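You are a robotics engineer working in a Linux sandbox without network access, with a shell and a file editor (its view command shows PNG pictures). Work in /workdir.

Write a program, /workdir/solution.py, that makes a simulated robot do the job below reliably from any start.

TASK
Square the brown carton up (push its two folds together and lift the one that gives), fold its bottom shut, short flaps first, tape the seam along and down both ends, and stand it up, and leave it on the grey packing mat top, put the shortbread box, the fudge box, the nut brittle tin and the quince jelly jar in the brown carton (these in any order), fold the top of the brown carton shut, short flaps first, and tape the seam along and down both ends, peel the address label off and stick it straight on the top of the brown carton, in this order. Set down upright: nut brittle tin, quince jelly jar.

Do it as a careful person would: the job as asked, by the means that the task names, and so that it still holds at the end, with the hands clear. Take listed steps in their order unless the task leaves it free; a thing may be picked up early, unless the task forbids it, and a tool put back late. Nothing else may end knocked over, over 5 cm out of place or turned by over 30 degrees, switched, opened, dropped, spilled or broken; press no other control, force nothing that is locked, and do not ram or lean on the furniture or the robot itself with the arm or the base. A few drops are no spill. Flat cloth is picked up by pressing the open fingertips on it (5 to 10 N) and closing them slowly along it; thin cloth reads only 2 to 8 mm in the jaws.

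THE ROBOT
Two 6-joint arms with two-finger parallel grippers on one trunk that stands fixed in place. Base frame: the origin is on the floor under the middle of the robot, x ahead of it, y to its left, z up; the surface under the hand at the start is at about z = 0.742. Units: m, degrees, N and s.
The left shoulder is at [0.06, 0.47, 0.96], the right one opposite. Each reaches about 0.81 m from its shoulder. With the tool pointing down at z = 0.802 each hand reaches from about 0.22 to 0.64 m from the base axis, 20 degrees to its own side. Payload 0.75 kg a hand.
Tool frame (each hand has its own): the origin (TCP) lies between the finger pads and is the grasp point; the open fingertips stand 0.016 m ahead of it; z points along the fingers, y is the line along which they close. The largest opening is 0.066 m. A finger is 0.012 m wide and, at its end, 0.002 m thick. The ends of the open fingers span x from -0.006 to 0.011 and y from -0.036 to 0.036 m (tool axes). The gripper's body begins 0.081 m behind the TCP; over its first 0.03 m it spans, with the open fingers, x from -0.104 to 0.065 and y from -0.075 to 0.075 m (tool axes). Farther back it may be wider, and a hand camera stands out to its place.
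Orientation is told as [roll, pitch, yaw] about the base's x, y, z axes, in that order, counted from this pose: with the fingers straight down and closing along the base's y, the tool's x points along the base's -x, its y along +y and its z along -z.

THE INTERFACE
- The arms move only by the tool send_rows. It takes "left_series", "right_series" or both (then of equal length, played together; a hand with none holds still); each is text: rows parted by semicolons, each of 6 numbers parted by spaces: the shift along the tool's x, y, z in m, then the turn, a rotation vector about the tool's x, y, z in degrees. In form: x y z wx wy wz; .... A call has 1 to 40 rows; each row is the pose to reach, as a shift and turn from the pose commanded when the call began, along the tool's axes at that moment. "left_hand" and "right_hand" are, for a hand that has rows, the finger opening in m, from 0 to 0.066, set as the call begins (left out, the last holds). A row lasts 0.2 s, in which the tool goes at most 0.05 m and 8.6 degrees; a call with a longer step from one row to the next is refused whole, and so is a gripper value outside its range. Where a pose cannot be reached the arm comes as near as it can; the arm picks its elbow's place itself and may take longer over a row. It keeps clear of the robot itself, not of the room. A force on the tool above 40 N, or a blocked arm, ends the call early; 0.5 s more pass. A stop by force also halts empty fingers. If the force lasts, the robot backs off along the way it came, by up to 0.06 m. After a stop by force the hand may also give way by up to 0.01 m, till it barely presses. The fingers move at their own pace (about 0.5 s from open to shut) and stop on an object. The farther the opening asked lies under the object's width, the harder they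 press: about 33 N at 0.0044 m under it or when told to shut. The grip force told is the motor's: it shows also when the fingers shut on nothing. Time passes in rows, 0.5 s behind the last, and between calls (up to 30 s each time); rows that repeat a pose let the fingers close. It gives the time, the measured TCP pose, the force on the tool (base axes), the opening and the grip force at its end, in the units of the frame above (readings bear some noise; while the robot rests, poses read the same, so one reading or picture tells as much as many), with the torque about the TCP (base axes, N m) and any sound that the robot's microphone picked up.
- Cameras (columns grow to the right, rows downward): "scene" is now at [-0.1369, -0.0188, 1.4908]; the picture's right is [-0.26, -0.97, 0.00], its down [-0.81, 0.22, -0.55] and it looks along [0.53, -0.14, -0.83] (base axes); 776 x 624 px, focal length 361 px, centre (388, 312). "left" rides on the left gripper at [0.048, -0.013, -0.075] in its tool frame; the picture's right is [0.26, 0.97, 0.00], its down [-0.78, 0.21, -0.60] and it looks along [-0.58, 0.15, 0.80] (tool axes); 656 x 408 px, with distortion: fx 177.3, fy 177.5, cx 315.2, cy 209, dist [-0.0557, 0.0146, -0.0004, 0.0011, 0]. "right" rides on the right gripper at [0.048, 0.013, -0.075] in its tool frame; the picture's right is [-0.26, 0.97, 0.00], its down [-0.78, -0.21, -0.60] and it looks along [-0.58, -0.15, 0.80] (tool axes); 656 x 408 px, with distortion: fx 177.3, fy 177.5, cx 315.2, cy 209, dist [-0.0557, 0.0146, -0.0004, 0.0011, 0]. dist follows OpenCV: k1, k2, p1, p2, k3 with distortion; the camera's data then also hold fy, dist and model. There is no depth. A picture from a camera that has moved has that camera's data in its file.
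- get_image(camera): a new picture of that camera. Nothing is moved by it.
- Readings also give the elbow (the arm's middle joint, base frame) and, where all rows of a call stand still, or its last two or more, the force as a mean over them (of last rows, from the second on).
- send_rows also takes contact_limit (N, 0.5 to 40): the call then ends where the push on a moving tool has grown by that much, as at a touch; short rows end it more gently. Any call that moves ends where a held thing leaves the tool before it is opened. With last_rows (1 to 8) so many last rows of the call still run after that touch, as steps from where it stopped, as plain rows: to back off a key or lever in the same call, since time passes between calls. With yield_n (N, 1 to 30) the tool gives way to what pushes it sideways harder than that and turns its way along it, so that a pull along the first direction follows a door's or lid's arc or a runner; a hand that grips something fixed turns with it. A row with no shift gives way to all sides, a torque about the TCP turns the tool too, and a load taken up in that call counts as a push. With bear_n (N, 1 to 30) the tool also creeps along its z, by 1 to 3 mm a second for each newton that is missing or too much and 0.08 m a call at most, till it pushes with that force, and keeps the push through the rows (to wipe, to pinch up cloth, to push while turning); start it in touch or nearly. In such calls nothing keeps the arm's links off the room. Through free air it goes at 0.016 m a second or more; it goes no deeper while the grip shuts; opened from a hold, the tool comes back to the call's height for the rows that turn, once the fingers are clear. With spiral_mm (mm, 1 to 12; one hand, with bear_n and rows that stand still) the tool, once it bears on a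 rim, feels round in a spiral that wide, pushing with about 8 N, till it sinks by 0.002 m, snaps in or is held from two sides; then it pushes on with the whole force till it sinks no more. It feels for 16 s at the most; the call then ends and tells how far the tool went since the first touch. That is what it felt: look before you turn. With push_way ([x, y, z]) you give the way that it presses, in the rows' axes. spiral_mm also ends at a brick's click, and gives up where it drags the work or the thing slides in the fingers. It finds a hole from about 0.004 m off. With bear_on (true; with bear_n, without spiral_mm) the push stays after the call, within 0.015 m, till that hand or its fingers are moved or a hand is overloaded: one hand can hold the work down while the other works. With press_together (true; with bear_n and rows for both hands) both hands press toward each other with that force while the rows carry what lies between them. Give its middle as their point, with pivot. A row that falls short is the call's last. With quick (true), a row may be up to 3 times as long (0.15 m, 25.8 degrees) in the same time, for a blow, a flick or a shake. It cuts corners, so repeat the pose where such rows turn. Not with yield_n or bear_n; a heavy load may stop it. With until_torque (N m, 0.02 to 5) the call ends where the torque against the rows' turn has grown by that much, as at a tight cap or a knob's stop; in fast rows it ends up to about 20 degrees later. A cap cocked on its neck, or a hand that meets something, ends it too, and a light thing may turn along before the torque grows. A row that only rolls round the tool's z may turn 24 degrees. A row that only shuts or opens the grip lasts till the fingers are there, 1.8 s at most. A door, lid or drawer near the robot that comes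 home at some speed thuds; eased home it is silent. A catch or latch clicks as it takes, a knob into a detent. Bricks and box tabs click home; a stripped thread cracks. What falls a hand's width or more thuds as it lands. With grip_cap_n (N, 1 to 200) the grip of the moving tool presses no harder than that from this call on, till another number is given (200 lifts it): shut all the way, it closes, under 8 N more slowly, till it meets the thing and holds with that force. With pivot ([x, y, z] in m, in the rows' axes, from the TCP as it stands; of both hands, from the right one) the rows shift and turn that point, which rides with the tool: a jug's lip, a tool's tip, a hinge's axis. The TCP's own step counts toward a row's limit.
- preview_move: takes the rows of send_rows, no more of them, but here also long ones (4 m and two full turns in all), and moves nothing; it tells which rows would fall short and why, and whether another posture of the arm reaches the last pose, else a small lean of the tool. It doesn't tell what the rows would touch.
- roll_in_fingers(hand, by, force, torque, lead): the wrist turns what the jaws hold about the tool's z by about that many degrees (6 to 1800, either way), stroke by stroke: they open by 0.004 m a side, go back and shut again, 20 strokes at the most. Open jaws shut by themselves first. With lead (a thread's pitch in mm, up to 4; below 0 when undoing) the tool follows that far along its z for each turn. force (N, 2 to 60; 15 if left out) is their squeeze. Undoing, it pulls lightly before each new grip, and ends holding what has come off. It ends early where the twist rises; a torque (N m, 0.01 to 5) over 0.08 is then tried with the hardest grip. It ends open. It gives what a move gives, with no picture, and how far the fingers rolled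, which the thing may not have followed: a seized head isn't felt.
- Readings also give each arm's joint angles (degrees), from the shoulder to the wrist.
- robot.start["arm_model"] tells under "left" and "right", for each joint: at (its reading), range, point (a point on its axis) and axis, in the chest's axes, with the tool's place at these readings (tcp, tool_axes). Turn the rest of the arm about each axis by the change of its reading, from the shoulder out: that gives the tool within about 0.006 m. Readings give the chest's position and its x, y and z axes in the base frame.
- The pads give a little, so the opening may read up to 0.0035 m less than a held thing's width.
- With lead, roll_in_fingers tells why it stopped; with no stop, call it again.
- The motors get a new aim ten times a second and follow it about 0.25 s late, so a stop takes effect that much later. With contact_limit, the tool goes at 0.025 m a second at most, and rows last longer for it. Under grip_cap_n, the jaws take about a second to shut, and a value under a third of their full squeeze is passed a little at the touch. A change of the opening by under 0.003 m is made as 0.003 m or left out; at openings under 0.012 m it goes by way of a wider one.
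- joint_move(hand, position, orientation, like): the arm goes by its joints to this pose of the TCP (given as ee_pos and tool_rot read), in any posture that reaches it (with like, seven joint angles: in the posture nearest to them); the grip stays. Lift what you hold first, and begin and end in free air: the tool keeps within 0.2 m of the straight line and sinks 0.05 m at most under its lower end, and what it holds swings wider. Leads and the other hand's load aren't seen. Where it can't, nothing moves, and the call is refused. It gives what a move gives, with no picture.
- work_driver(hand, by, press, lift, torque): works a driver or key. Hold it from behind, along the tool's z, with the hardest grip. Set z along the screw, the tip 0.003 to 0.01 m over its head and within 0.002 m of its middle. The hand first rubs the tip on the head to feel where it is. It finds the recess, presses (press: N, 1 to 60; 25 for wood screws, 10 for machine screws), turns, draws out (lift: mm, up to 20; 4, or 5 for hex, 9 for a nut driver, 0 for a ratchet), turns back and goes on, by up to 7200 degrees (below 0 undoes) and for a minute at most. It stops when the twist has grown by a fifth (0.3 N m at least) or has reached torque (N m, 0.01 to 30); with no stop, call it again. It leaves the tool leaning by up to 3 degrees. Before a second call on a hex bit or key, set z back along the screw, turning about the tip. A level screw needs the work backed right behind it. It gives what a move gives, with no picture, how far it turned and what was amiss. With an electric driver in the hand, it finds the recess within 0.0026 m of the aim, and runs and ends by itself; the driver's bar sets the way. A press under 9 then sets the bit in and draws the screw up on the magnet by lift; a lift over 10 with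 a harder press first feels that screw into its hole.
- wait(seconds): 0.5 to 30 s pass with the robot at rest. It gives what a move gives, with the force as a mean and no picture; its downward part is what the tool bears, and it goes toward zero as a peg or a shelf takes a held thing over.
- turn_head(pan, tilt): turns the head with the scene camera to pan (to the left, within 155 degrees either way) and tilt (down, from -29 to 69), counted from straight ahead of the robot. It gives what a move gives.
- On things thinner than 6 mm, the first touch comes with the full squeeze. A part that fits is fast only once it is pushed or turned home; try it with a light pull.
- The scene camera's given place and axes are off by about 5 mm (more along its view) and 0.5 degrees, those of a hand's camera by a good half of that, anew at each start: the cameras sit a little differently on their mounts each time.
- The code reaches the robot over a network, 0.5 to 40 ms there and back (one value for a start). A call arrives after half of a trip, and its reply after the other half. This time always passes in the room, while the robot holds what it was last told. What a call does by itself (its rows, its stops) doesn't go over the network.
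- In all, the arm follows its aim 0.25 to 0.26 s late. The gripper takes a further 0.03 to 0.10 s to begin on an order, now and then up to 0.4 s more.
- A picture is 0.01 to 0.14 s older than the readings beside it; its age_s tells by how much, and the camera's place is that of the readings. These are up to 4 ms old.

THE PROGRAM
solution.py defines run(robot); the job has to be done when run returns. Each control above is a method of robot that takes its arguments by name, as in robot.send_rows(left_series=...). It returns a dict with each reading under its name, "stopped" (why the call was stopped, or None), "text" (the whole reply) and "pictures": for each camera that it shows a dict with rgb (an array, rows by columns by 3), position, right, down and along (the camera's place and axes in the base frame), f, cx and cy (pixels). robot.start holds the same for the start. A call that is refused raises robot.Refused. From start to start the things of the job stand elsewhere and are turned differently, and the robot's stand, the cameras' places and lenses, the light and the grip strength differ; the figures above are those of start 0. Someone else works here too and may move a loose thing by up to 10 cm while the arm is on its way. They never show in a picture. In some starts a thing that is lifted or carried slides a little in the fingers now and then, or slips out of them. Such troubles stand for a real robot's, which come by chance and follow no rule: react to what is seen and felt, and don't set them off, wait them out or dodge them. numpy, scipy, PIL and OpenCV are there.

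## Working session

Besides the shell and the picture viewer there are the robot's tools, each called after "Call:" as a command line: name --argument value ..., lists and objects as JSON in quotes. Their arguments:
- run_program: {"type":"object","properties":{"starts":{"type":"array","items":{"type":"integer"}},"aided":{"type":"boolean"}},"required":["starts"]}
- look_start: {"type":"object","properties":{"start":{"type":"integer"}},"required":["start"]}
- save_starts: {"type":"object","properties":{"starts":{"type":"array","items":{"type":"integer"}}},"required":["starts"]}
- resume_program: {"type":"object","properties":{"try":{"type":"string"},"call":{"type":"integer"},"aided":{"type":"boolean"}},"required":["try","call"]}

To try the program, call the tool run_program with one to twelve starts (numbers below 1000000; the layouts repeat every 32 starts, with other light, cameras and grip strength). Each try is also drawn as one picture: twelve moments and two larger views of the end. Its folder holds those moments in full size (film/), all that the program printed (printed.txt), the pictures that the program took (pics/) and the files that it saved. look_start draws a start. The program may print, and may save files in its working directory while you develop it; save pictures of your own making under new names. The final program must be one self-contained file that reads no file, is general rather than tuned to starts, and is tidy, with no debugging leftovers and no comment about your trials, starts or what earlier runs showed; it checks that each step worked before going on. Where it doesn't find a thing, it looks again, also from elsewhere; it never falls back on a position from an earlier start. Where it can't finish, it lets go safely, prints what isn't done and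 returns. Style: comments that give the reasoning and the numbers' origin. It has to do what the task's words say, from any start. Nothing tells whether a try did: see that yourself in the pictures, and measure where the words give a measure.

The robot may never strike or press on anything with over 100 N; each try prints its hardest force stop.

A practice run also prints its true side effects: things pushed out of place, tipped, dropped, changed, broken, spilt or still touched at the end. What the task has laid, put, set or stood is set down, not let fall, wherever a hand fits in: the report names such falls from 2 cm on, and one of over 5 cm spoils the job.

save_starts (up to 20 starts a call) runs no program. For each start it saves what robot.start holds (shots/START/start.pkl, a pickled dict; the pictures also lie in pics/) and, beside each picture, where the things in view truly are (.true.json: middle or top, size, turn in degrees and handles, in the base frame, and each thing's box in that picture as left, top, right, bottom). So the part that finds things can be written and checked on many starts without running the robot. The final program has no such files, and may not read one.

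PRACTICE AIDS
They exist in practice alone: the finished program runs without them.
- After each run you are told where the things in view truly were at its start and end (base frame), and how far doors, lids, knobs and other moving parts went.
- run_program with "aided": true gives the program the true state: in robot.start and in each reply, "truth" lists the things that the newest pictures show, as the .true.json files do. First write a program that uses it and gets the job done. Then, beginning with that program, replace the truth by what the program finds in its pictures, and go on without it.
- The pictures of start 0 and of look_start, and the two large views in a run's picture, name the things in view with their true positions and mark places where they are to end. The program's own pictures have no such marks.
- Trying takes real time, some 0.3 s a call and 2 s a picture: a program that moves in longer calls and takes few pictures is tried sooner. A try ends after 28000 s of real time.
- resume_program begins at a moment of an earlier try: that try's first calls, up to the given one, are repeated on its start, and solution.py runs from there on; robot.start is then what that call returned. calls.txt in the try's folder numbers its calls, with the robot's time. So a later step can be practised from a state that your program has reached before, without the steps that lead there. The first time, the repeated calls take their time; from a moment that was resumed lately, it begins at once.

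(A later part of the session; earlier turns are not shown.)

```bash
cd /workdir; ls; ls dev; cat mk; wc -l dev/*.py; cat dev/steps.py | sed -n 1,420p
```

```text
__pycache__
dev
final.py
fk
lg
mk
old
pics
runs
shots
solution.py
start0
strip.py
tmp
base.py
carton.py
dbg.py
dbgrun.py
fake.py
find.py
head.txt
main.py
pack.py
see.py
steps.py
thing.py
x1.py
x2.py
x3.py
x4.py
#!/bin/bash
# ./mk [last stage] [extra dev files]: dev build
cd /workdir/dev; u=${1:-99}; shift; (cat base.py carton.py see.py find.py thing.py dbg.py steps.py pack.py main.py; echo "UNTIL = $u"; cat dbgrun.py; for x in "$@"; do cat $x.py; done) > ../solution.py; python3 -m py_compile ../solution.py
   579 dev/base.py
   113 dev/carton.py
   140 dev/dbg.py
    57 dev/dbgrun.py
    41 dev/fake.py
   158 dev/find.py
   245 dev/main.py
   274 dev/pack.py
   292 dev/see.py
  1009 dev/steps.py
   227 dev/thing.py
    13 dev/x1.py
    23 dev/x2.py
    21 dev/x3.py
    48 dev/x4.py
  3240 total


# ---------------------------------------------------------------- looking

def see_carton(b, *others):
    """Find the carton, as it is believed to stand or as one of `others`. If need be search wider, then with the head turned.

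    Of a true fit about a quarter of the edges show, of a false one an eighth.
    """
    guesses, fits = [b.carton] + [other for other in others if other is not b.carton], []
    wide = {"reach": 0.17, "turns": range(-90, 91, 7), "skews": range(-60, 61, 15)}
    for pan, search in ((None, {}), (None, wide), (-20, wide)):
        view = look(b, pan=pan)
        fits.append(find_carton(view, b.mat, guesses, **search))
        note('carton', b, view, guesses, *fits[-1])
        if fits[-1][1] > 0.19:
            break
    carton, shown = max(fits, key=lambda fit: fit[1])
    if shown < 0.13:
        raise Stuck("the carton is not to be made out")
    b.carton = carton
    return carton


def see_things(b, *names):
    """Find these things on the table, if need be with the head turned. What stays hidden is taken to be where it was last seen."""
    missing = list(names)
    for pan in (None, 15, -25):
        view = look(b, pan=pan)
        view.hide(vertices(*b.carton.boards()), 0)
        for name in list(missing):
            taken = [thing for thing in b.things.values() if thing.name not in missing]
            thing, score = find_thing(view, b.mat, blank(name), taken, b.things.get(name))
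            note('thing', b, view, thing, score)
            if score > 0.5:
                b.things[name] = thing
                missing.remove(name)
        if not missing:
            return


def whereabouts(b, name):
    if name not in b.things:
        see_things(b, name)
    if name not in b.things:
        raise Stuck("the %s is not to be seen" % name)
    return b.things[name]


def recheck(b, hand, thing, least):
    """The thing as the hand close to it sees it: someone may have moved it meanwhile.

    It is there if the share `least` of its edges shows. Chance gives about 0.1, so a poorer match will
    do if it lies just where it was expected, or if the head keeps finding the thing there.
    """
    view = look(b, hand)
    found, shown = refine_thing(Edges(view), thing, 0.009)
    note('recheck', b, view, found, shown)
    if b.mishaps > 1 or np.linalg.norm(found.foot - thing.foot) < 0.003:
        least = min(least, 0.13)
    if shown < least:
        del b.things[thing.name]
        raise Stuck("the %s is not where it was" % thing.name)
    b.things[thing.name] = found
    return found


# ---------------------------------------------------------------- common moves

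def raised(pose, by):
    return pose[0] + by * EZ, pose[1]


def backed(pose, by):
    return pose[0] - by * pose[1][:, 2], pose[1]


def park(b, *hands):
    for hand in hands:
        if np.linalg.norm(b.goal(hand)[0] - PARK[hand][0]) > 0.05:
            b.jump(hand, *PARK[hand], like=solve_joints(hand, *PARK[hand]))


def back_off(b, hand):
    """Back the way the fingers point, then up and toward the hand's own side."""
    pose = b.pose(hand)
    b.take_over([hand])
    for by, step in ((0.01 * EZ, 0.015), (0.1 * EZ + 0.04 * unit(SHOULDER[hand] - pose[0]), 0.035)):
        p, R = backed(pose, 0.04)
        try:
            b.move(hand, (p + by + unit(SHOULDER[hand] - p) * max(0, 1.5 * overreach(hand, p + by, R)), R), step=step)
        except Stuck as trouble:
            print("While backing off: %s." % trouble)


def withdraw(b):
    """After a step that went wrong: set down what is held, let go, back off and park. The label stays in the hand."""
    b.take_over(HANDS)
    if isinstance(b.holding, Gun) and b.opening("right") > 0.015:
        lay_gun(b)
    carried, b.holding = b.holding, None
    for hand in HANDS[::-1]:
        if np.linalg.norm(b.goal(hand)[0] - PARK[hand][0]) > 0.05:
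            if carried and grips(b, hand, carried):
                b.shift(hand, (TABLE + 0.025 - b.goal(hand)[0][2]) * EZ, step=0.01, contact_limit=12)
            if hand == "right" or not b.pinch:
                b.grip(hand, min(0.066, b.opening(hand) + 0.012))
            back_off(b, hand)
    park(b, *HANDS)


def grips(b, hand, thing):
    return abs(b.opening(hand) - thing.size[1] + 0.002) < 0.006 or FAKE


def still_there(b):
    """The arms hide much of the carton, so it is only looked for where it was."""
    view = look(b)
    seen, shown = find_carton(view, b.mat, [b.carton])
    note('carton', b, view, [b.carton], seen, shown)
    return shown > 0.12 and seen.is_near(b.carton, 0.012, 6)


def take_positions(b, plans, expected):
    """Bring the hands to their routes' starts and see that the carton is still there. Gives the routes side by side.

    If this keeps failing although the look with the arms parked finds it there, that look is trusted.
    """
    for hand, plan in plans.items():
        b.begin(hand, plan)
    if b.mishaps < 3 and not still_there(b):
        raise Stuck("the carton is not where it was")
    b.expected = expected
    return [dict(zip(plans, poses)) for poses in zip(*[plan.route for plan in plans.values()])]


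def finish(b):
    """Park, and see whether the carton is as expected or still as before."""
    before, b.carton = b.carton, b.expected
    park(b, *HANDS)
    b.expected = see_carton(b, before)


def turning(start, end, gap=0.0):
    """Poses of the carton from one rest to another, just clear of the mat in between."""
    poses = [end.but(centre=p, R=R) for p, R in between((start.centre, start.R), (end.centre, end.R), 9)]
    return [pose.but(centre=pose.centre + (MAT + gap - pose.lowest()) * EZ) for pose in poses]


# ---------------------------------------------------------------- choosing the carton's place for a step

def supposing(b, carton):
    trial = copy(b)
    trial.carton = carton
    return trial


def gap_to(thing, cartons):
    points = np.vstack([thing.rim() + share * thing.size[2] * EZ for share in (0.1, 0.55, 1)])
    return min(carton(points).min() for carton in cartons)


def places(b, carton, x, y, yaws):
    """Places on the mat for the carton, the nearest to (x, y) and the first yaw first."""
    grid = [at for at in product(x + np.arange(-0.04, 0.07, 0.02), y + np.arange(-0.15, 0.07, 0.03), yaws)
            if at[0] > b.mat[0] - 0.065 and abs(at[1] - b.mat[1]) < 0.15]
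    return [carton.moved(*at) for at in sorted(grid, key=lambda at: np.linalg.norm((at - vec(x, y, yaws[0])) * (1.3, 1, 0.003)))]


def best_place(b, options, *planners):
    """The first of these places that leaves the steps room to spare, else the roomiest. Goods in the way are moved."""
    def room_at(place, things):
        # The carton may stay as close to a thing as it is now.
        for gap, poses in ((0.015, [place]), (0.004, turning(b.carton, place)[1::2])):
            if any(gap_to(thing, poses) < min(gap, gap_to(thing, [b.carton]) - 0.002) for thing in things.values()):
                return -math.inf
        trial = supposing(b, place)
        trial.things = things
        try:
            return min(plan.room for planner in planners for plan in planner(trial).values())
        except NoWay:
            return -math.inf

    def roomiest(things):
        best = (-math.inf, None)
        for place in options:
            best = max(best, (room_at(place, things), place), key=lambda option: option[0])
            if best[0] > 3:
                break
        note('place', b, planners, options, best)
        return best

    room, place = roomiest(b.things)
    if room < 0:
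        fixtures = {name: thing for name, thing in b.things.items() if name not in GOODS}
        most, wanted = roomiest(fixtures)

        def harmless(thing):
            return room_at(wanted, {**fixtures, thing.name: thing}) > min(most, 3) - 1

        for name in GOODS if most > room + 2 else ():
            if name in b.things and not harmless(b.things[name]):
                move_aside(b, b.things[name], harmless)
                room, place = roomiest(b.things)
    if place is None:
        raise NoWay("there is no place from which to go on with the carton")
    return place


# ---------------------------------------------------------------- putting the carton up

def plan_drag(b, target):
    """The carton turns only while it slides, 6 degrees in about 30 mm, so it is shuffled to and fro on its way.

    Up to 12 degrees of the hand's turn are lost in the soft wrist and under the fingertips.
    """
    carton, angle = b.carton, wrap(target.yaw - b.carton.yaw)
    angle += np.clip(0.7 * angle, -12, 12)
    way = between((carton.centre, carton.R), (target.centre, rz(angle) @ carton.R), 1 + round(abs(angle) / 7))
    way[:-1] = [(p + 0.015 * (-1) ** leg * EX, R) for leg, (p, R) in enumerate(way[:-1])]

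    def drag_the_carton(tilt, near, turned):
        spot = carton.centre + carton.R @ vec(0.01, 0.004, near)
        start = put(spot, aim(heading(spot - SHOULDER["right"]) + turned - angle / 2, tilt), fingertip())
        poses = [start] + [placed(frame, relative((carton.centre, carton.R), start)) for frame in way]
        return [raised(start, 0.12), raised(start, 0.012), start, *[pushing(pose, -9 * EZ) for pose in poses], raised(poses[-1], 0.01), raised(poses[-1], 0.1)]
    return {"right": b.choose("right", drag_the_carton, product((15, 28, 40), (0, 0.04), (0, 20, -20)))}


def drag_flat(b, target):
    """Slide the flat carton under the open right hand's fingertips: they hold better on it than it does on the mat."""
    route = take_positions(b, plan_drag(b, target), target)
    b.move_both(route[1:2], {"right": 0.066})
    b.settle("right")
    b.move_both(route[2:-2], step=0.008, swing=2.5); show(b, 'dragged')
    b.move_both(route[-2:])
    finish(b)


def feel_mat(b, hand, point, R, tip):
    """The height at which this fingertip reads when it is on the mat beside `point`."""
    b.move(hand, put((*point[:2], MAT + 0.015), R, tip))
    b.move(hand, put((*point[:2], MAT), R, tip), step=0.005)
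    if not b.press(hand, -EZ, 0.03):
        raise Stuck("the %s hand does not find the mat" % hand)
    return b.where(hand, tip)[2]


def ledge_of(carton):
    """A long flap is 4 mm longer than the short one that lies on it, which leaves a ledge."""
    return carton.corner(0) + carton.R @ vec(0.11, 0, HINGE[0] + FLAP)


def under_fold(carton, angle, turned, lowest, floor=MAT, out=0.0):
    """The right hand's lower finger under the right fold, with the short wall there raised by `angle`.

    Card hardly slides on a steep finger, so the fold keeps its place near the tip until the wall lies against the finger.
    """
    along, near = carton.R[:, 0], carton.R[:, 2]
    swing, tilt = turned + min(angle, 60) / 3, np.interp(angle, (0, 40), (lowest, 75))
    slope = max(angle, math.degrees(math.atan2(cos(tilt), sin(tilt) * sin(swing))))
    overlap = np.interp(angle, (0, 35, 65), (0.013, 0.016, 0.025))
    point = carton.corner(1) + 0.03 * near + along * (SHORT * cos(angle) - overlap * cos(slope) + BOARD * sin(angle) + out)
    point[2] = floor + max(0.0015, SHORT * sin(angle) - overlap * sin(slope) + BOARD * max(0, -cos(angle)))
    R = edgewise(heading(-near) + swing, tilt, 1)
    return put(point, R, lower_tip(R, 0.06))


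def opened(carton, skew=90.0):
    """The lying carton with its walls raised."""
    return carton.but(skew=skew, centre=carton.corner(0) + carton.R @ (LONG * EX + SHORT * flat(skew)) / 2)


def plan_lifting(b, carton):
    def lift_the_fold(lowest, turned):
        start = under_fold(carton, 0, turned, lowest, out=0.03)
        return [raised(start, 0.12), start] + [under_fold(carton, angle, turned, lowest) for angle in range(5, 136, 10)]
    return b.choose("right", lift_the_fold, product((58, 52, 45), (62, 55, 48)), enough=7)


def widest(b, carton, gap):
    """How far the walls can go over before they come within `gap` of a thing, or to their stop at 135 degrees."""
    return next((angle for angle in range(135, 114, -3)
                 if all(gap_to(thing, [opened(carton, angle)]) > gap for thing in b.things.values())), 114)


def plan_opening(b):
    carton, near = b.carton, b.carton.R[:, 2]

    def rising_flaps(points):
        return outside((points - ledge_of(carton)) @ near + 0.013, points[:, 2] - MAT - SHORT - 0.01)

    def pin_the_ledge(turned, tilt):
        R = edgewise(heading(-near) + turned, tilt, -1)
        return [put(ledge_of(carton) + near * out + z * EZ, R, lower_tip(R, 0))
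                for out, z in ((0.05, 0.16), (0.045, 0.04), (0.02, -0.002), (-0.015, -0.002))]

    # Finding the ledge pushes the carton 14 mm away, and it may turn either way.
    pushed = [carton.moved(*(carton.centre - 0.014 * near + along * carton.R[:, 0])[:2], carton.yaw + turned) for along, turned in ((0.01, -6), (-0.002, 4))]
    lifting = min((plan_lifting(b, pose) for pose in pushed), key=lambda plan: plan.room)
    return {"right": lifting._replace(room=min(lifting.room, *[(widest(b, pose, 0.005) - 124) / 2 for pose in pushed])),
            "left": b.choose("left", pin_the_ledge, product((0, -10, -20, -28), (48, 45, 52)), [rising_flaps], enough=7)}


def pin_lower_layer(b, plan):
    """The left fingertips come to press on the lower long flap."""
    R = take_positions(b, {"left": plan}, opened(b.carton))[0]["left"][1]
    carton, tip = b.carton, lower_tip(R, 0)
    b.grip("left", 0.0)
    mat = feel_mat(b, "left", ledge_of(carton) + 0.02 * carton.R[:, 2], R, tip)
    # The fingertip glides in between the two layers' heights, so that the upper layer stops it over the ledge.
    height = 0.0075
    for _ in range(4):
        ledge, near = ledge_of(carton), carton.R[:, 2]
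        b.move("left", put((*(ledge + 0.03 * near)[:2], mat + height), R, tip), step=0.01)
        b.glide("left", -0.042 * near)
        b.move("left", pushing(put((*(ledge - 0.015 * near)[:2], mat), R, tip), -14 * EZ, tip), step=0.005)
        level = b.where("left", tip)[2] - mat
        log('mat', mat, 'ledge', level); show(b, 'pin')
        if FAKE or 0.001 < level < 0.006:
            return
        height += 0.002 if level < 0.001 else -0.002
        b.move("left", put((*(ledge - 0.012 * near)[:2], mat + 0.025), R, tip))
        b.shift("left", 0.04 * near)
        carton = see_carton(b)
    raise Stuck("the left fingertip does not come to rest on the ledge")


def raise_walls(b, least):
    """The right hand lifts the right fold and pushes it over toward the left one.

    The creases spring back by 45 degrees, so the walls go that far past square, and to `least` if they go at all.
    """
    carton = see_carton(b)
    plan = plan_lifting(b, carton)
    if widest(b, carton, 0.003) < least:
        raise NoWay("the walls have no room to go over")
    p, R = plan.route[1]
    b.begin("right", plan)
    b.grip("right", 0.06)
    floor = feel_mat(b, "right", p + R @ lower_tip(R, 0.06), R, lower_tip(R, 0.06))

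    def lift(angles, step, out=0.0):
        b.move("right", *[under_fold(carton, angle, *plan.option[::-1], floor, out) for angle in angles], step=step)

    lift([0], 0.005, 0.03)
    lift([0], 0.005); show(b, 'under %.4f' % floor)
    lift([5, 10], 0.005); show(b, 'th10')
    lift([20, 30, 40], 0.006); show(b, 'th40')
    b.expected = b.carton = opened(carton, max(40, carton.skew))
    if see_carton(b, carton).is_near(b.expected, 0.025, 10):
        carton = b.carton
        lift(range(50, 111, 10), 0.012); show(b, 'th110')
        for angle in range(114, widest(b, carton, 0.003) + 1, 3):
            lift([angle], 0.012)
            if np.linalg.norm(b.force("right")) > 24:  # short of the stop it takes 6 to 8 N, and friction shows as up to 15
                break
        b.wait(3); show(b, 'held %d of %d' % (angle, widest(b, carton, 0.003)))
        lift(range(110, 59, -10), 0.02); show(b, 'back')
        b.expected = b.carton = opened(carton, angle - 45)
    else:
        lift(range(30, -1, -10), 0.02); show(b, 'back')
        b.expected = opened(carton, 10)
    b.move("right", backed(b.goal("right"), 0.05), raised(backed(b.goal("right"), 0.05), 0.12))


def open_flat(b, least):
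    """The left hand holds the lower layer down while the right one raises the walls."""
    pin = plan_opening(b)["left"]
    pin_lower_layer(b, pin)
    try:
        raise_walls(b, least)
    except NoWay as trouble:
        print("The carton has to lie elsewhere: %s." % trouble); log('ELSEWHERE', trouble)
        b.expected = b.carton
    # The fingers leave level and a little open, so that nothing hooks the flaps.
    b.move("left", raised(b.goal("left"), 0.011))
    b.grip("left", 0.016)
    b.shift("left", 0.045 * b.carton.R[:, 2], step=0.01); show(b, 'unpinned')
    b.move("left", pin.route[0])
    finish(b)


def flap_grip(carton, i, swing, side, offset, bend=0.0):
    """Jaws on flap i, bent outward by `bend`; the fingers cross its edge `swing` off square."""
    hinge, way, normal = carton.flap(i, carton.flaps[i] - bend)
    edge = carton.wall(i)[1]
    return hinge + way * (FLAP - 0.02) + edge * offset, tool(edge * sin(swing) - way * cos(swing), normal, edge * side)


def plan_carry(b, target, flaps, hands=("right", "left")):
    """One hand pinches one of these flaps and brings the carton to `target`.

    It slides only on a shut end: open flaps would fold under it.
    """
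    carton = b.carton
    lift = 0 if carton.upright and carton.flaps[4] > 45 else 0.008
    way = turning(carton, target, lift)

    def carry_the_carton(i, swing, side, bend):
        # A flap springs back from 20 degrees outward, which spares the wrist; the carton's weight bends it by 5.
        offset = 0.3 * (carton.centre - carton.wall(i)[0]) @ carton.wall(i)[1] * 2
        start, end = (flap_grip(pose, i, swing, side, offset, angle) for pose, angle in ((carton, bend), (target, 0 if lift else bend)))
        astride, free = (flap_grip(pose, i, swing, side, offset)[0] for pose in (carton, target))
        return ([raised(backed((astride, start[1]), 0.06), 0.04), backed((astride, start[1]), 0.05), (astride, start[1]), start]
                + [flap_grip(pose, i, swing, side, offset, max(5, bend - 5 * k) if lift else bend) for k, pose in enumerate(way)]
                + [end, (free, end[1]), backed((free, end[1]), 0.07)])

    options = [(i, swing, side, bend) for swing, bend, side, i in product((0, 15, -15, 25, -25), (0, 20), (1, -1), flaps)
               if carton(outline(*flap_grip(carton, i, swing, side, 0, bend))).min() > 0.008]
    for hand in hands:
        try:
            return {hand: b.choose(hand, carry_the_carton, options, least=-3 if lift else 4)}
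        except NoWay:
            if hand == hands[-1]:
                raise


def carry(b, target, plans):
    (hand,) = plans
```

```bash
cd /workdir; cat dev/main.py dev/dbgrun.py dev/x4.py
```

```text
# ---------------------------------------------------------------- the job
# Each stage starts from what was last seen, so it can simply be run again after a mishap.
# The places and turns that are tried first are those where both wrists have the most room.

def survey(b):
    if b.mat is None:
        calibrate(b)
    b.carton = lying(*b.mat[:2], -90, 2)
    b.expected = see_carton(b, *[b.carton.moved(*b.mat[:2], yaw) for yaw in (-115, -65)])
    see_things(b, *SIZES)
    for name in SIZES:
        whereabouts(b, name)
    b.gun_home = b.things["tape gun"]


def clear_the_mat(b):
    """Goods before or behind the mat would be out of reach behind the standing carton, and those close beside it in its way."""
    spread_out = on_end(0.45, -0.14, -20, legs=0).folded(-54, 0, 1, 2, 3)

    def harmless(thing):
        return thing.foot[1] > b.mat[1] + 0.2 and gap_to(thing, [spread_out]) > 0.012

    for name in GOODS:
        if not harmless(whereabouts(b, name)):
            move_aside(b, b.things[name], harmless)


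def on_its_flaps(b):
    return places(b, on_end(0, 0, -90, 90), 0.46, -0.13, (-95, -105, -115))


def open_up(b):
    def plan_standing_up(trial):
        return plan_carry(supposing(trial, opened(trial.carton)), on_end(0.45, min(-0.16, trial.carton.centre[1]), -110, 90), [2], ["right"])

    # Within 15 degrees of square will do: folding the flaps does the rest.
    for moves in range(7):
        if b.carton.skew > (74 if moves < 5 else 66):
            return
        place = best_place(b, [b.carton] + places(b, b.carton, 0.48, -0.13, (-112, -120, -104)), plan_opening, plan_standing_up)
        if b.carton.is_near(place, *((0.006, 2.5) if moves < 2 else (0.015, 5))):
            open_flat(b, 123 if moves < 3 else 0)
        elif b.carton.skew < 15:
            drag_flat(b, place)
        else:
            carry(b, place, plan_carry(b, place, [2]))
    raise Stuck("the carton does not stay square")


def stand_on_flaps(b):
    if not b.carton.upright:
        place = best_place(b, [place.but(skew=b.carton.skew) for place in on_its_flaps(b)], plan_short_folds, lambda trial: plan_carry(b, trial.carton, [2]))
        carry(b, place, plan_carry(b, place, [2]))
    if not b.carton.upright:
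        raise Stuck("the carton does not stand")


def short_flaps(b):
    if b.carton.flaps[[1, 3]].min() < 50:
        slide(b, best_place(b, [b.carton] + places(b, b.carton, 0.46, -0.1, (-90, -100, -80)), plan_short_folds))
        fold_short_flaps(b)
    if b.carton.flaps[[1, 3]].min() < 50:
        raise Stuck("a short flap still stands open")


def steer_for(b, options, *planners):
    steer(b, best_place(b, options, *planners, lambda trial: {} if trial.carton is b.carton else plan_steering(b, trial.carton)))


def plan_taping_when_shut(b):
    return {"left": plan_hold(b), **plan_taping(supposing(b, b.carton.folded(90, 0, 1, 2, 3)))}


def hold_for_taping(b):
    steer_for(b, [b.carton] + places(b, b.carton, 0.44, -0.13, (-36, -44, -30)), plan_taping_when_shut)
    return hold_shut(b, plan_hold(b))


def tape_down(b, helping):
    """Tape the held end and check the strip. A second strip need only turn each corner, and after a third the job goes on."""
    b.carton = b.carton.folded(90, 0, 1, 2, 3)
    if see_carton(b).flaps[[0, 2]].min() < 75:
        raise Stuck("a long flap is not held down")
    shut = b.carton = b.expected = b.carton.folded(90, 0, 1, 2, 3)
    tape_seam(b, helping)
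    b.carton = shut.but(strips=shut.strips + 1)
    bare = bare_spots(b)
    if sum(normal[2] for _, normal in bare) > 7:
        b.carton, b.expected = shut.but(strips=0), shut.folded(45, 0, 2).but(strips=0)
        raise Stuck("the tape does not hold the flaps")
    b.expected = b.carton
    if b.carton.strips < 3 and any(b.carton.strips < 2 or point[2] > shut.lid()[0][2] - 0.02 for point, _ in bare):
        raise Stuck("the strip of tape has a gap")
    if bare:
        print("The tape may be short in places.")


def shut_bottom(b):
    ready_gun(b)
    if b.carton.flaps[[0, 2]].min() < 42:
        planners = [plan_long_folds, plan_taping_when_shut, lambda trial: plan_crease(trial, 1), lambda trial: plan_crease(trial, 3)]
        place = best_place(b, [b.carton] + places(b, b.carton, 0.45, -0.11, (-32, -38, -24)), *planners)
        slide(b, place, (0, 2))
        for i in (1, 3):
            if b.carton.flaps[i] < 92 and b.carton.flaps[[0, 2]].max() < 25:
                crease(b, i)
        slide(b, best_place(b, [b.carton, b.carton.moved(*place.centre[:2], place.yaw)], *planners[:2]), (0, 2))
        fold_long_flaps(b)
    if b.carton.flaps[[0, 2]].min() < 40:
        raise Stuck("a long flap still stands open")
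    tape_down(b, hold_for_taping(b))


def shut_top(b):
    ready_gun(b)
    if b.carton.flaps[[0, 2]].min() > 75:
        return tape_down(b, hold_for_taping(b))
    slide(b, best_place(b, [b.carton] + places(b, b.carton, 0.44, -0.13, (-36, -30, -40)), plan_closing, plan_taping_when_shut), (0, 2))
    return tape_down(b, close_top(b))


def turn_over(b):
    if b.carton.upright and b.carton.flaps[0] > 45:
        steer_for(b, [b.carton] + places(b, b.carton, 0.45, -0.11, (-12, -5, -20)), plan_tumble)
        tumble(b)
    if not b.carton.upright:
        if b.carton.flaps[0] > 45:
            b.carton = b.expected = b.carton.from_other_end()
        flaps = [i for i in range(4) if b.carton.wall(i)[2][2] > -0.5]
        standing = b.carton.but(R=turn(90 * np.cross(b.carton.R[:, 2], EZ)) @ b.carton.R).grounded()
        place = best_place(b, places(b, standing, 0.45, -0.13, (-20, -30, -10)), lambda trial: plan_carry(b, trial.carton, flaps),
                           lambda trial: plan_spreading(trial, (1, 3)))
        carry(b, place, plan_carry(b, place, flaps))
    if not b.carton.upright or b.carton.flaps[0] > 45:
        raise Stuck("the carton does not stand on its bottom")


def spread_flaps(b):
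    for flaps in ((1, 3), (0, 2)):
        if b.carton.flaps[list(flaps)].max() > -30:
            slide(b, best_place(b, [b.carton] + places(b, b.carton, 0.45, -0.13, (-20, -30, -10)), lambda trial: plan_spreading(trial, flaps)))
            spread(b, flaps)


def pack(b):
    if not b.packed:
        slide(b, b.carton.moved(b.mat[0] - 0.01, np.clip(-0.25, b.mat[1] - 0.095, b.mat[1] + 0.095), -15))
    see_things(b, *[name for name in GOODS if name not in b.packed])
    for _ in range(4 * len(GOODS)):
        if len(b.packed) == len(GOODS):
            snap(b, 'packed', 'scene')
            return
        pack_one(b)
    raise Stuck("the goods do not get into the carton")


def on_mat(b, carton, margin=0.0):
    corners = np.array([carton.corner(i) for i in range(4)]) - (*b.mat[:2], 0)
    return (np.abs(corners @ rz(b.mat[2]))[:, :2] < MAT_HALF - BOARD - margin).all()


def label(b):
    def plan_labelling(trial):
        plans = plan_sticking(trial, *(b.pinch or peel.option[2::2]))
        return {**plans, "left": plans["left"]._replace(room=plans["left"].room - 3)}  # the label needs room too

    if not b.pinch and (not b.label_laid or on_feeder(b)):
        peel = plan_peeling(b)
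        options = [b.carton] + places(b, b.carton, b.mat[0], -0.13, (-25, -15, -35))
        steer_for(b, sorted(options, key=lambda place: not on_mat(b, place)), plan_labelling, lambda trial: {"left": plan_peeling(trial)})
        peel_label(b, plan_peeling(b))
    plans = {"right": plan_dabbing(b)}
    if b.pinch:
        plans = plan_sticking(b, *b.pinch)
        lay_label(b, plans)
    else:
        take_positions(b, plans, b.carton)
    dab(b, plans["right"], 0, 0.022, 0.045)
    b.shift("right", 0.1 * EZ)
    finish(b); show(b, 'stuck', 'address label')
    middle, seam = label_spot(b.carton)
    if whiteness(b, middle + np.array([s * seam + y * np.cross(seam, EZ) for s in np.linspace(-0.045, 0.045, 7) for y in (-0.03, 0.03)])) < 0.3:
        raise Stuck("the label is not on the lid")


def tidy_up(b):
    if not on_mat(b, b.carton):
        options = places(b, b.carton, *b.mat[:2] + (0, 0.06), b.carton.yaw + vec(0, 10, -10))
        steer_for(b, [place for place in options if on_mat(b, place, 0.008)])
    see_things(b, "tape gun")
    gun = whereabouts(b, "tape gun")
    if np.linalg.norm(gun.foot - b.gun_home.foot) > 0.015 or abs(wrap(gun.yaw - b.gun_home.yaw)) > 10:
        shift_gun(b, b.gun_home)
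    park(b, *HANDS)
    if not on_mat(b, b.carton):
        raise Stuck("the carton is not all on the mat")


STAGES = (("find everything", survey), ("make room", clear_the_mat), ("square the carton up", open_up),
          ("stand it bottom up", stand_on_flaps),
          ("fold the bottom's short flaps", short_flaps), ("shut and tape the bottom", shut_bottom),
          ("stand it on its bottom", turn_over), ("open its top", spread_flaps), ("pack the goods", pack),
          ("fold the top's short flaps", short_flaps), ("shut and tape the top", shut_top),
          ("stick the label on", label), ("tidy up", tidy_up))


GOES = 6


def recover(b):
    withdraw(b)
    if b.carton:
        expected = b.expected or b.carton
        b.expected = see_carton(b, expected, b.carton.but(flaps=(b.carton.flaps + expected.flaps) / 2))
        see_things(b, *[name for name in SIZES if name not in b.packed])


def work_at(b, what, stage):
    """Several goes at a stage, each after a fresh look at everything; whether one of them worked."""
    b.mishaps = 0
    while b.mishaps < GOES:
        try:
            if b.mishaps:
                recover(b)
            stage(b)
            return True
        except (Stuck, b.robot.Refused) as trouble:
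            print("Could not %s: %s." % (what, trouble)); log('STUCK', b.robot.n, what, str(trouble)[:150]); snap(b, 'stuck', 'scene')
            b.mishaps += 1
    return False


def run(robot):
    b = Body(robot)
    for done, (what, stage) in enumerate(STAGES):
        if not work_at(b, what, stage):
            print("Not done: %s." % ", ".join(what for what, _ in STAGES[done:]))
            try:
                withdraw(b)
            except (Stuck, robot.Refused) as trouble:
                print("The arms stay where they are: %s." % trouble)
            return
    print("The carton is packed, taped and labelled.")


_best_place = best_place
def best_place(b, options, *planners):
    def quiet(planner):
        def f(trial):
            PLANNING[0] += 1
            try: return planner(trial)
            finally: PLANNING[0] -= 1
        return f
    t = time.time(); r = _best_place(b, options, *[quiet(p) for p in planners])
    if time.time() - t > 10: log('slow planning %.0f' % (time.time() - t))
    return r
if FAKE:
    def calibrate(b): b.mat = vec(*true_mat()[:2], 0); park(b, *HANDS)
    def see_carton(b, *others):
        if not b.gun_home:
            i = static()['brown carton inside']; b.carton = lying(*(vec(*i['top']) + rz(i['yaw']) @ vec(0.075, 0.045, 0))[:2], i['yaw'], 2); log(brief(b.carton))
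        return b.carton
    def see_things(b, *names):
        for k in names:
            if k not in b.things: b.things[k] = true_thing(k)
    def recheck(b, hand, thing, share=1): return thing
    def still_there(b): return True
    def whiteness(b, points): return 1.0 * b.label_laid * (points[0][2] > 0.83)
    def look(b, *a, **k): return None
    def bare_spots(b): peer_at(b, *tape_spots(b.carton)[0]); peer_at(b, *tape_spots(b.carton)[2]); peer_at(b, *tape_spots(b.carton)[9]); return []
    def see_hold(b, hold): return hold
STAGE = [0]; GOES = 4; LIMIT = 3300
_recover = recover
def recover(b):
    if time.time() - T0 > LIMIT: log('OUT OF TIME'); raise Stuck('out of time')
    _recover(b)
_finish = finish
def finish(b):
    _finish(b)
    if not FAKE: mark(b, STAGE[0], '--- sub')
def mark(b, k, tag='=== MARK'):
    b.wait(0.5); log(tag, k, STAGES[k][0] if k < len(STAGES) and tag[0] == '=' else '', 'call', call_no(), 't %.0f' % b.now['time_s'], 'real %.0f' % (time.time() - T0))
    pickle.dump(dict(t=b.now['time_s'], p=b.now['left_ee_pos'] + b.now['right_ee_pos'], n=call_no(), k=k, last=freeze(LAST[0]), body=freeze({n: v for n, v in vars(b).items() if n not in ('robot', 'now')})), open('mark_%d.pkl' % k if tag[0] == '=' else 'mark_%d_%d.pkl' % (k, call_no()), 'wb'))
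def run(robot):
    b = Body(Spy(robot)); first = 0
    if b.now['time_s'] > 0.5 or os.environ.get('MARK'):
        def cost(f):
            m = pickle.load(open(f, 'rb'))
            return abs(m['t'] - b.now['time_s']) / 3 + 200 * np.abs(vec(*m['p']) - vec(*b.now['left_ee_pos'], *b.now['right_ee_pos'])).max() if 'body' in m else 1e9
        f = os.environ.get('MARK') or min(sorted(glob.glob('/workdir/runs/*_start%d/mark_*.pkl' % start_no()))[::-1], key=cost); m = pickle.load(open(f, 'rb'))
        vars(b).update(thaw(m['body'])); OFFSET[0] = m['n']; LAST[0] = thaw(m['last']); first = m['k']; log('resumed', f, cost(f))
        if FAKE:
            for h in HANDS: robot.cmd[h] = b.arm[h].command; robot.q[h] = b.arm[h].q
            b.wait(1)
    for k in range(first, min(UNTIL, len(STAGES))):
        STAGE[0] = k
        try:
            if time.time() - T0 > LIMIT or not work_at(b, *STAGES[k]): log('GAVE UP'); return
        except Exception: log('CRASH', traceback.format_exc()); raise
        mark(b, k + 1)


def gun_at2(carton, hold, s, z, rake, along, up, rock):
    top, seam = carton.lid()
    force = along * seam + up * EZ
    x, y = -seam * cos(rake) - EZ * sin(rake), EZ * cos(rake) - seam * sin(rake)
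    gun = put(top + s * seam + z * EZ + 0.0003 * force, np.column_stack([x, y, np.cross(x, y)]), ROLLER)
    sense = np.sign(np.cross(ROLLER - GUN_GRIP, force @ gun[1])[2])
    gun = placed(gun, put(GUN_GRIP, rz(sense * rock), GUN_GRIP))
    return pushing(placed(gun, hold), force, roller_in(hold))


def experiment(b):
    helping = hold_for_taping(b)
    b.carton = b.carton.folded(90, 0, 1, 2, 3); see_carton(b); carton = b.carton = b.carton.folded(90, 0, 1, 2, 3)
    plan = plan_taping(b)["right"]
    gun = b.holding = grip_handle(b, 180); log('finger force', b.now.get('right_finger_force', 0))
    b.move("right", *gun_swing(gun), step=0.02)
    b.shift("right", 0.08 * EZ)
    for q in GUN_POSTURES[:4]: b.by_joints("right", q)
    def hh(tag):
        h = see_hold(b, GUN_HOLD); log(tag, 'hold', ints(1000 * h[0]), ints(Rotation.from_matrix(h[1] @ aim(0, 0, 180).T).as_euler("ZYX", degrees=True)), 'm%.2f' % HOLD[1], b.now.get('right_finger_force', 0), b.opening('right')); return h
    hh('up')
    b.grip("right", 0.0, grip_cap_n=18); b.wait(1); hh('cap18')
    b.grip("right", 0.0, grip_cap_n=200); hh('cap200')
    b.by_joints("right", GUN_POSTURES[4]); hold = hh('ready')
    wall = LONG / 2 + BOARD + ROLLER_RADIUS
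    b.jump("right", *gun_at2(carton, hold, -wall - 0.04, 0.05, 105, 0, 0, 0)[:2], like=plan.posture)
    top, seam = carton.lid()
    def go(*st, step=0.012, look=False):
        nonlocal hold
        b.move("right", gun_at2(carton, hold, *st), step=step, swing=4)
        if look:
            b.wait(0.5); hold = see_hold(b, hold); note('station', b, carton, hold, st[:5])
            t = true_box(); log('     w%.1f ff%.0f carton %.1f' % (1000 * b.opening('right'), b.now.get('right_finger_force', 0), 1000 * (t.centre - c0) @ seam))
    c0 = true_box().centre
    for rake, rock, zs in ((110, 7, 1), (98, 7, 1), (110, 13, 1), (98, 13, 1), (110, 7, -1), (122, 13, 1), (110, 19, 1)):
        log('PASS', rake, rock, zs); HEARD.clear()
        z = (-0.048, -0.028, -0.008)[::zs]
        go(-wall - 0.012, z[0], rake, 0, 0, 0); b.settle("right", within=0.002)
        go(-wall, z[0], rake, 7, 2 * zs, rock, step=0.006, look=True)
        go(-wall, z[1], rake, 7, 2 * zs, rock, step=0.006, look=True)
        go(-wall, z[2], rake, 7, 2 * zs, rock, step=0.006, look=True)
        go(-wall - 0.015, z[2], rake, 0, 0, 0)
        go(-wall - 0.03, 0.05, 105, 0, 0, 0)
        b.shift("right", 0.13 * np.cross(EZ, seam)); b.shift("right", -0.13 * np.cross(EZ, seam)); b.wait(0.5); hold = see_hold(b, hold); log('   after', *HEARD, ints(1000 * hold[0]))

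STAGES = STAGES[:5] + (("x", experiment),)
```

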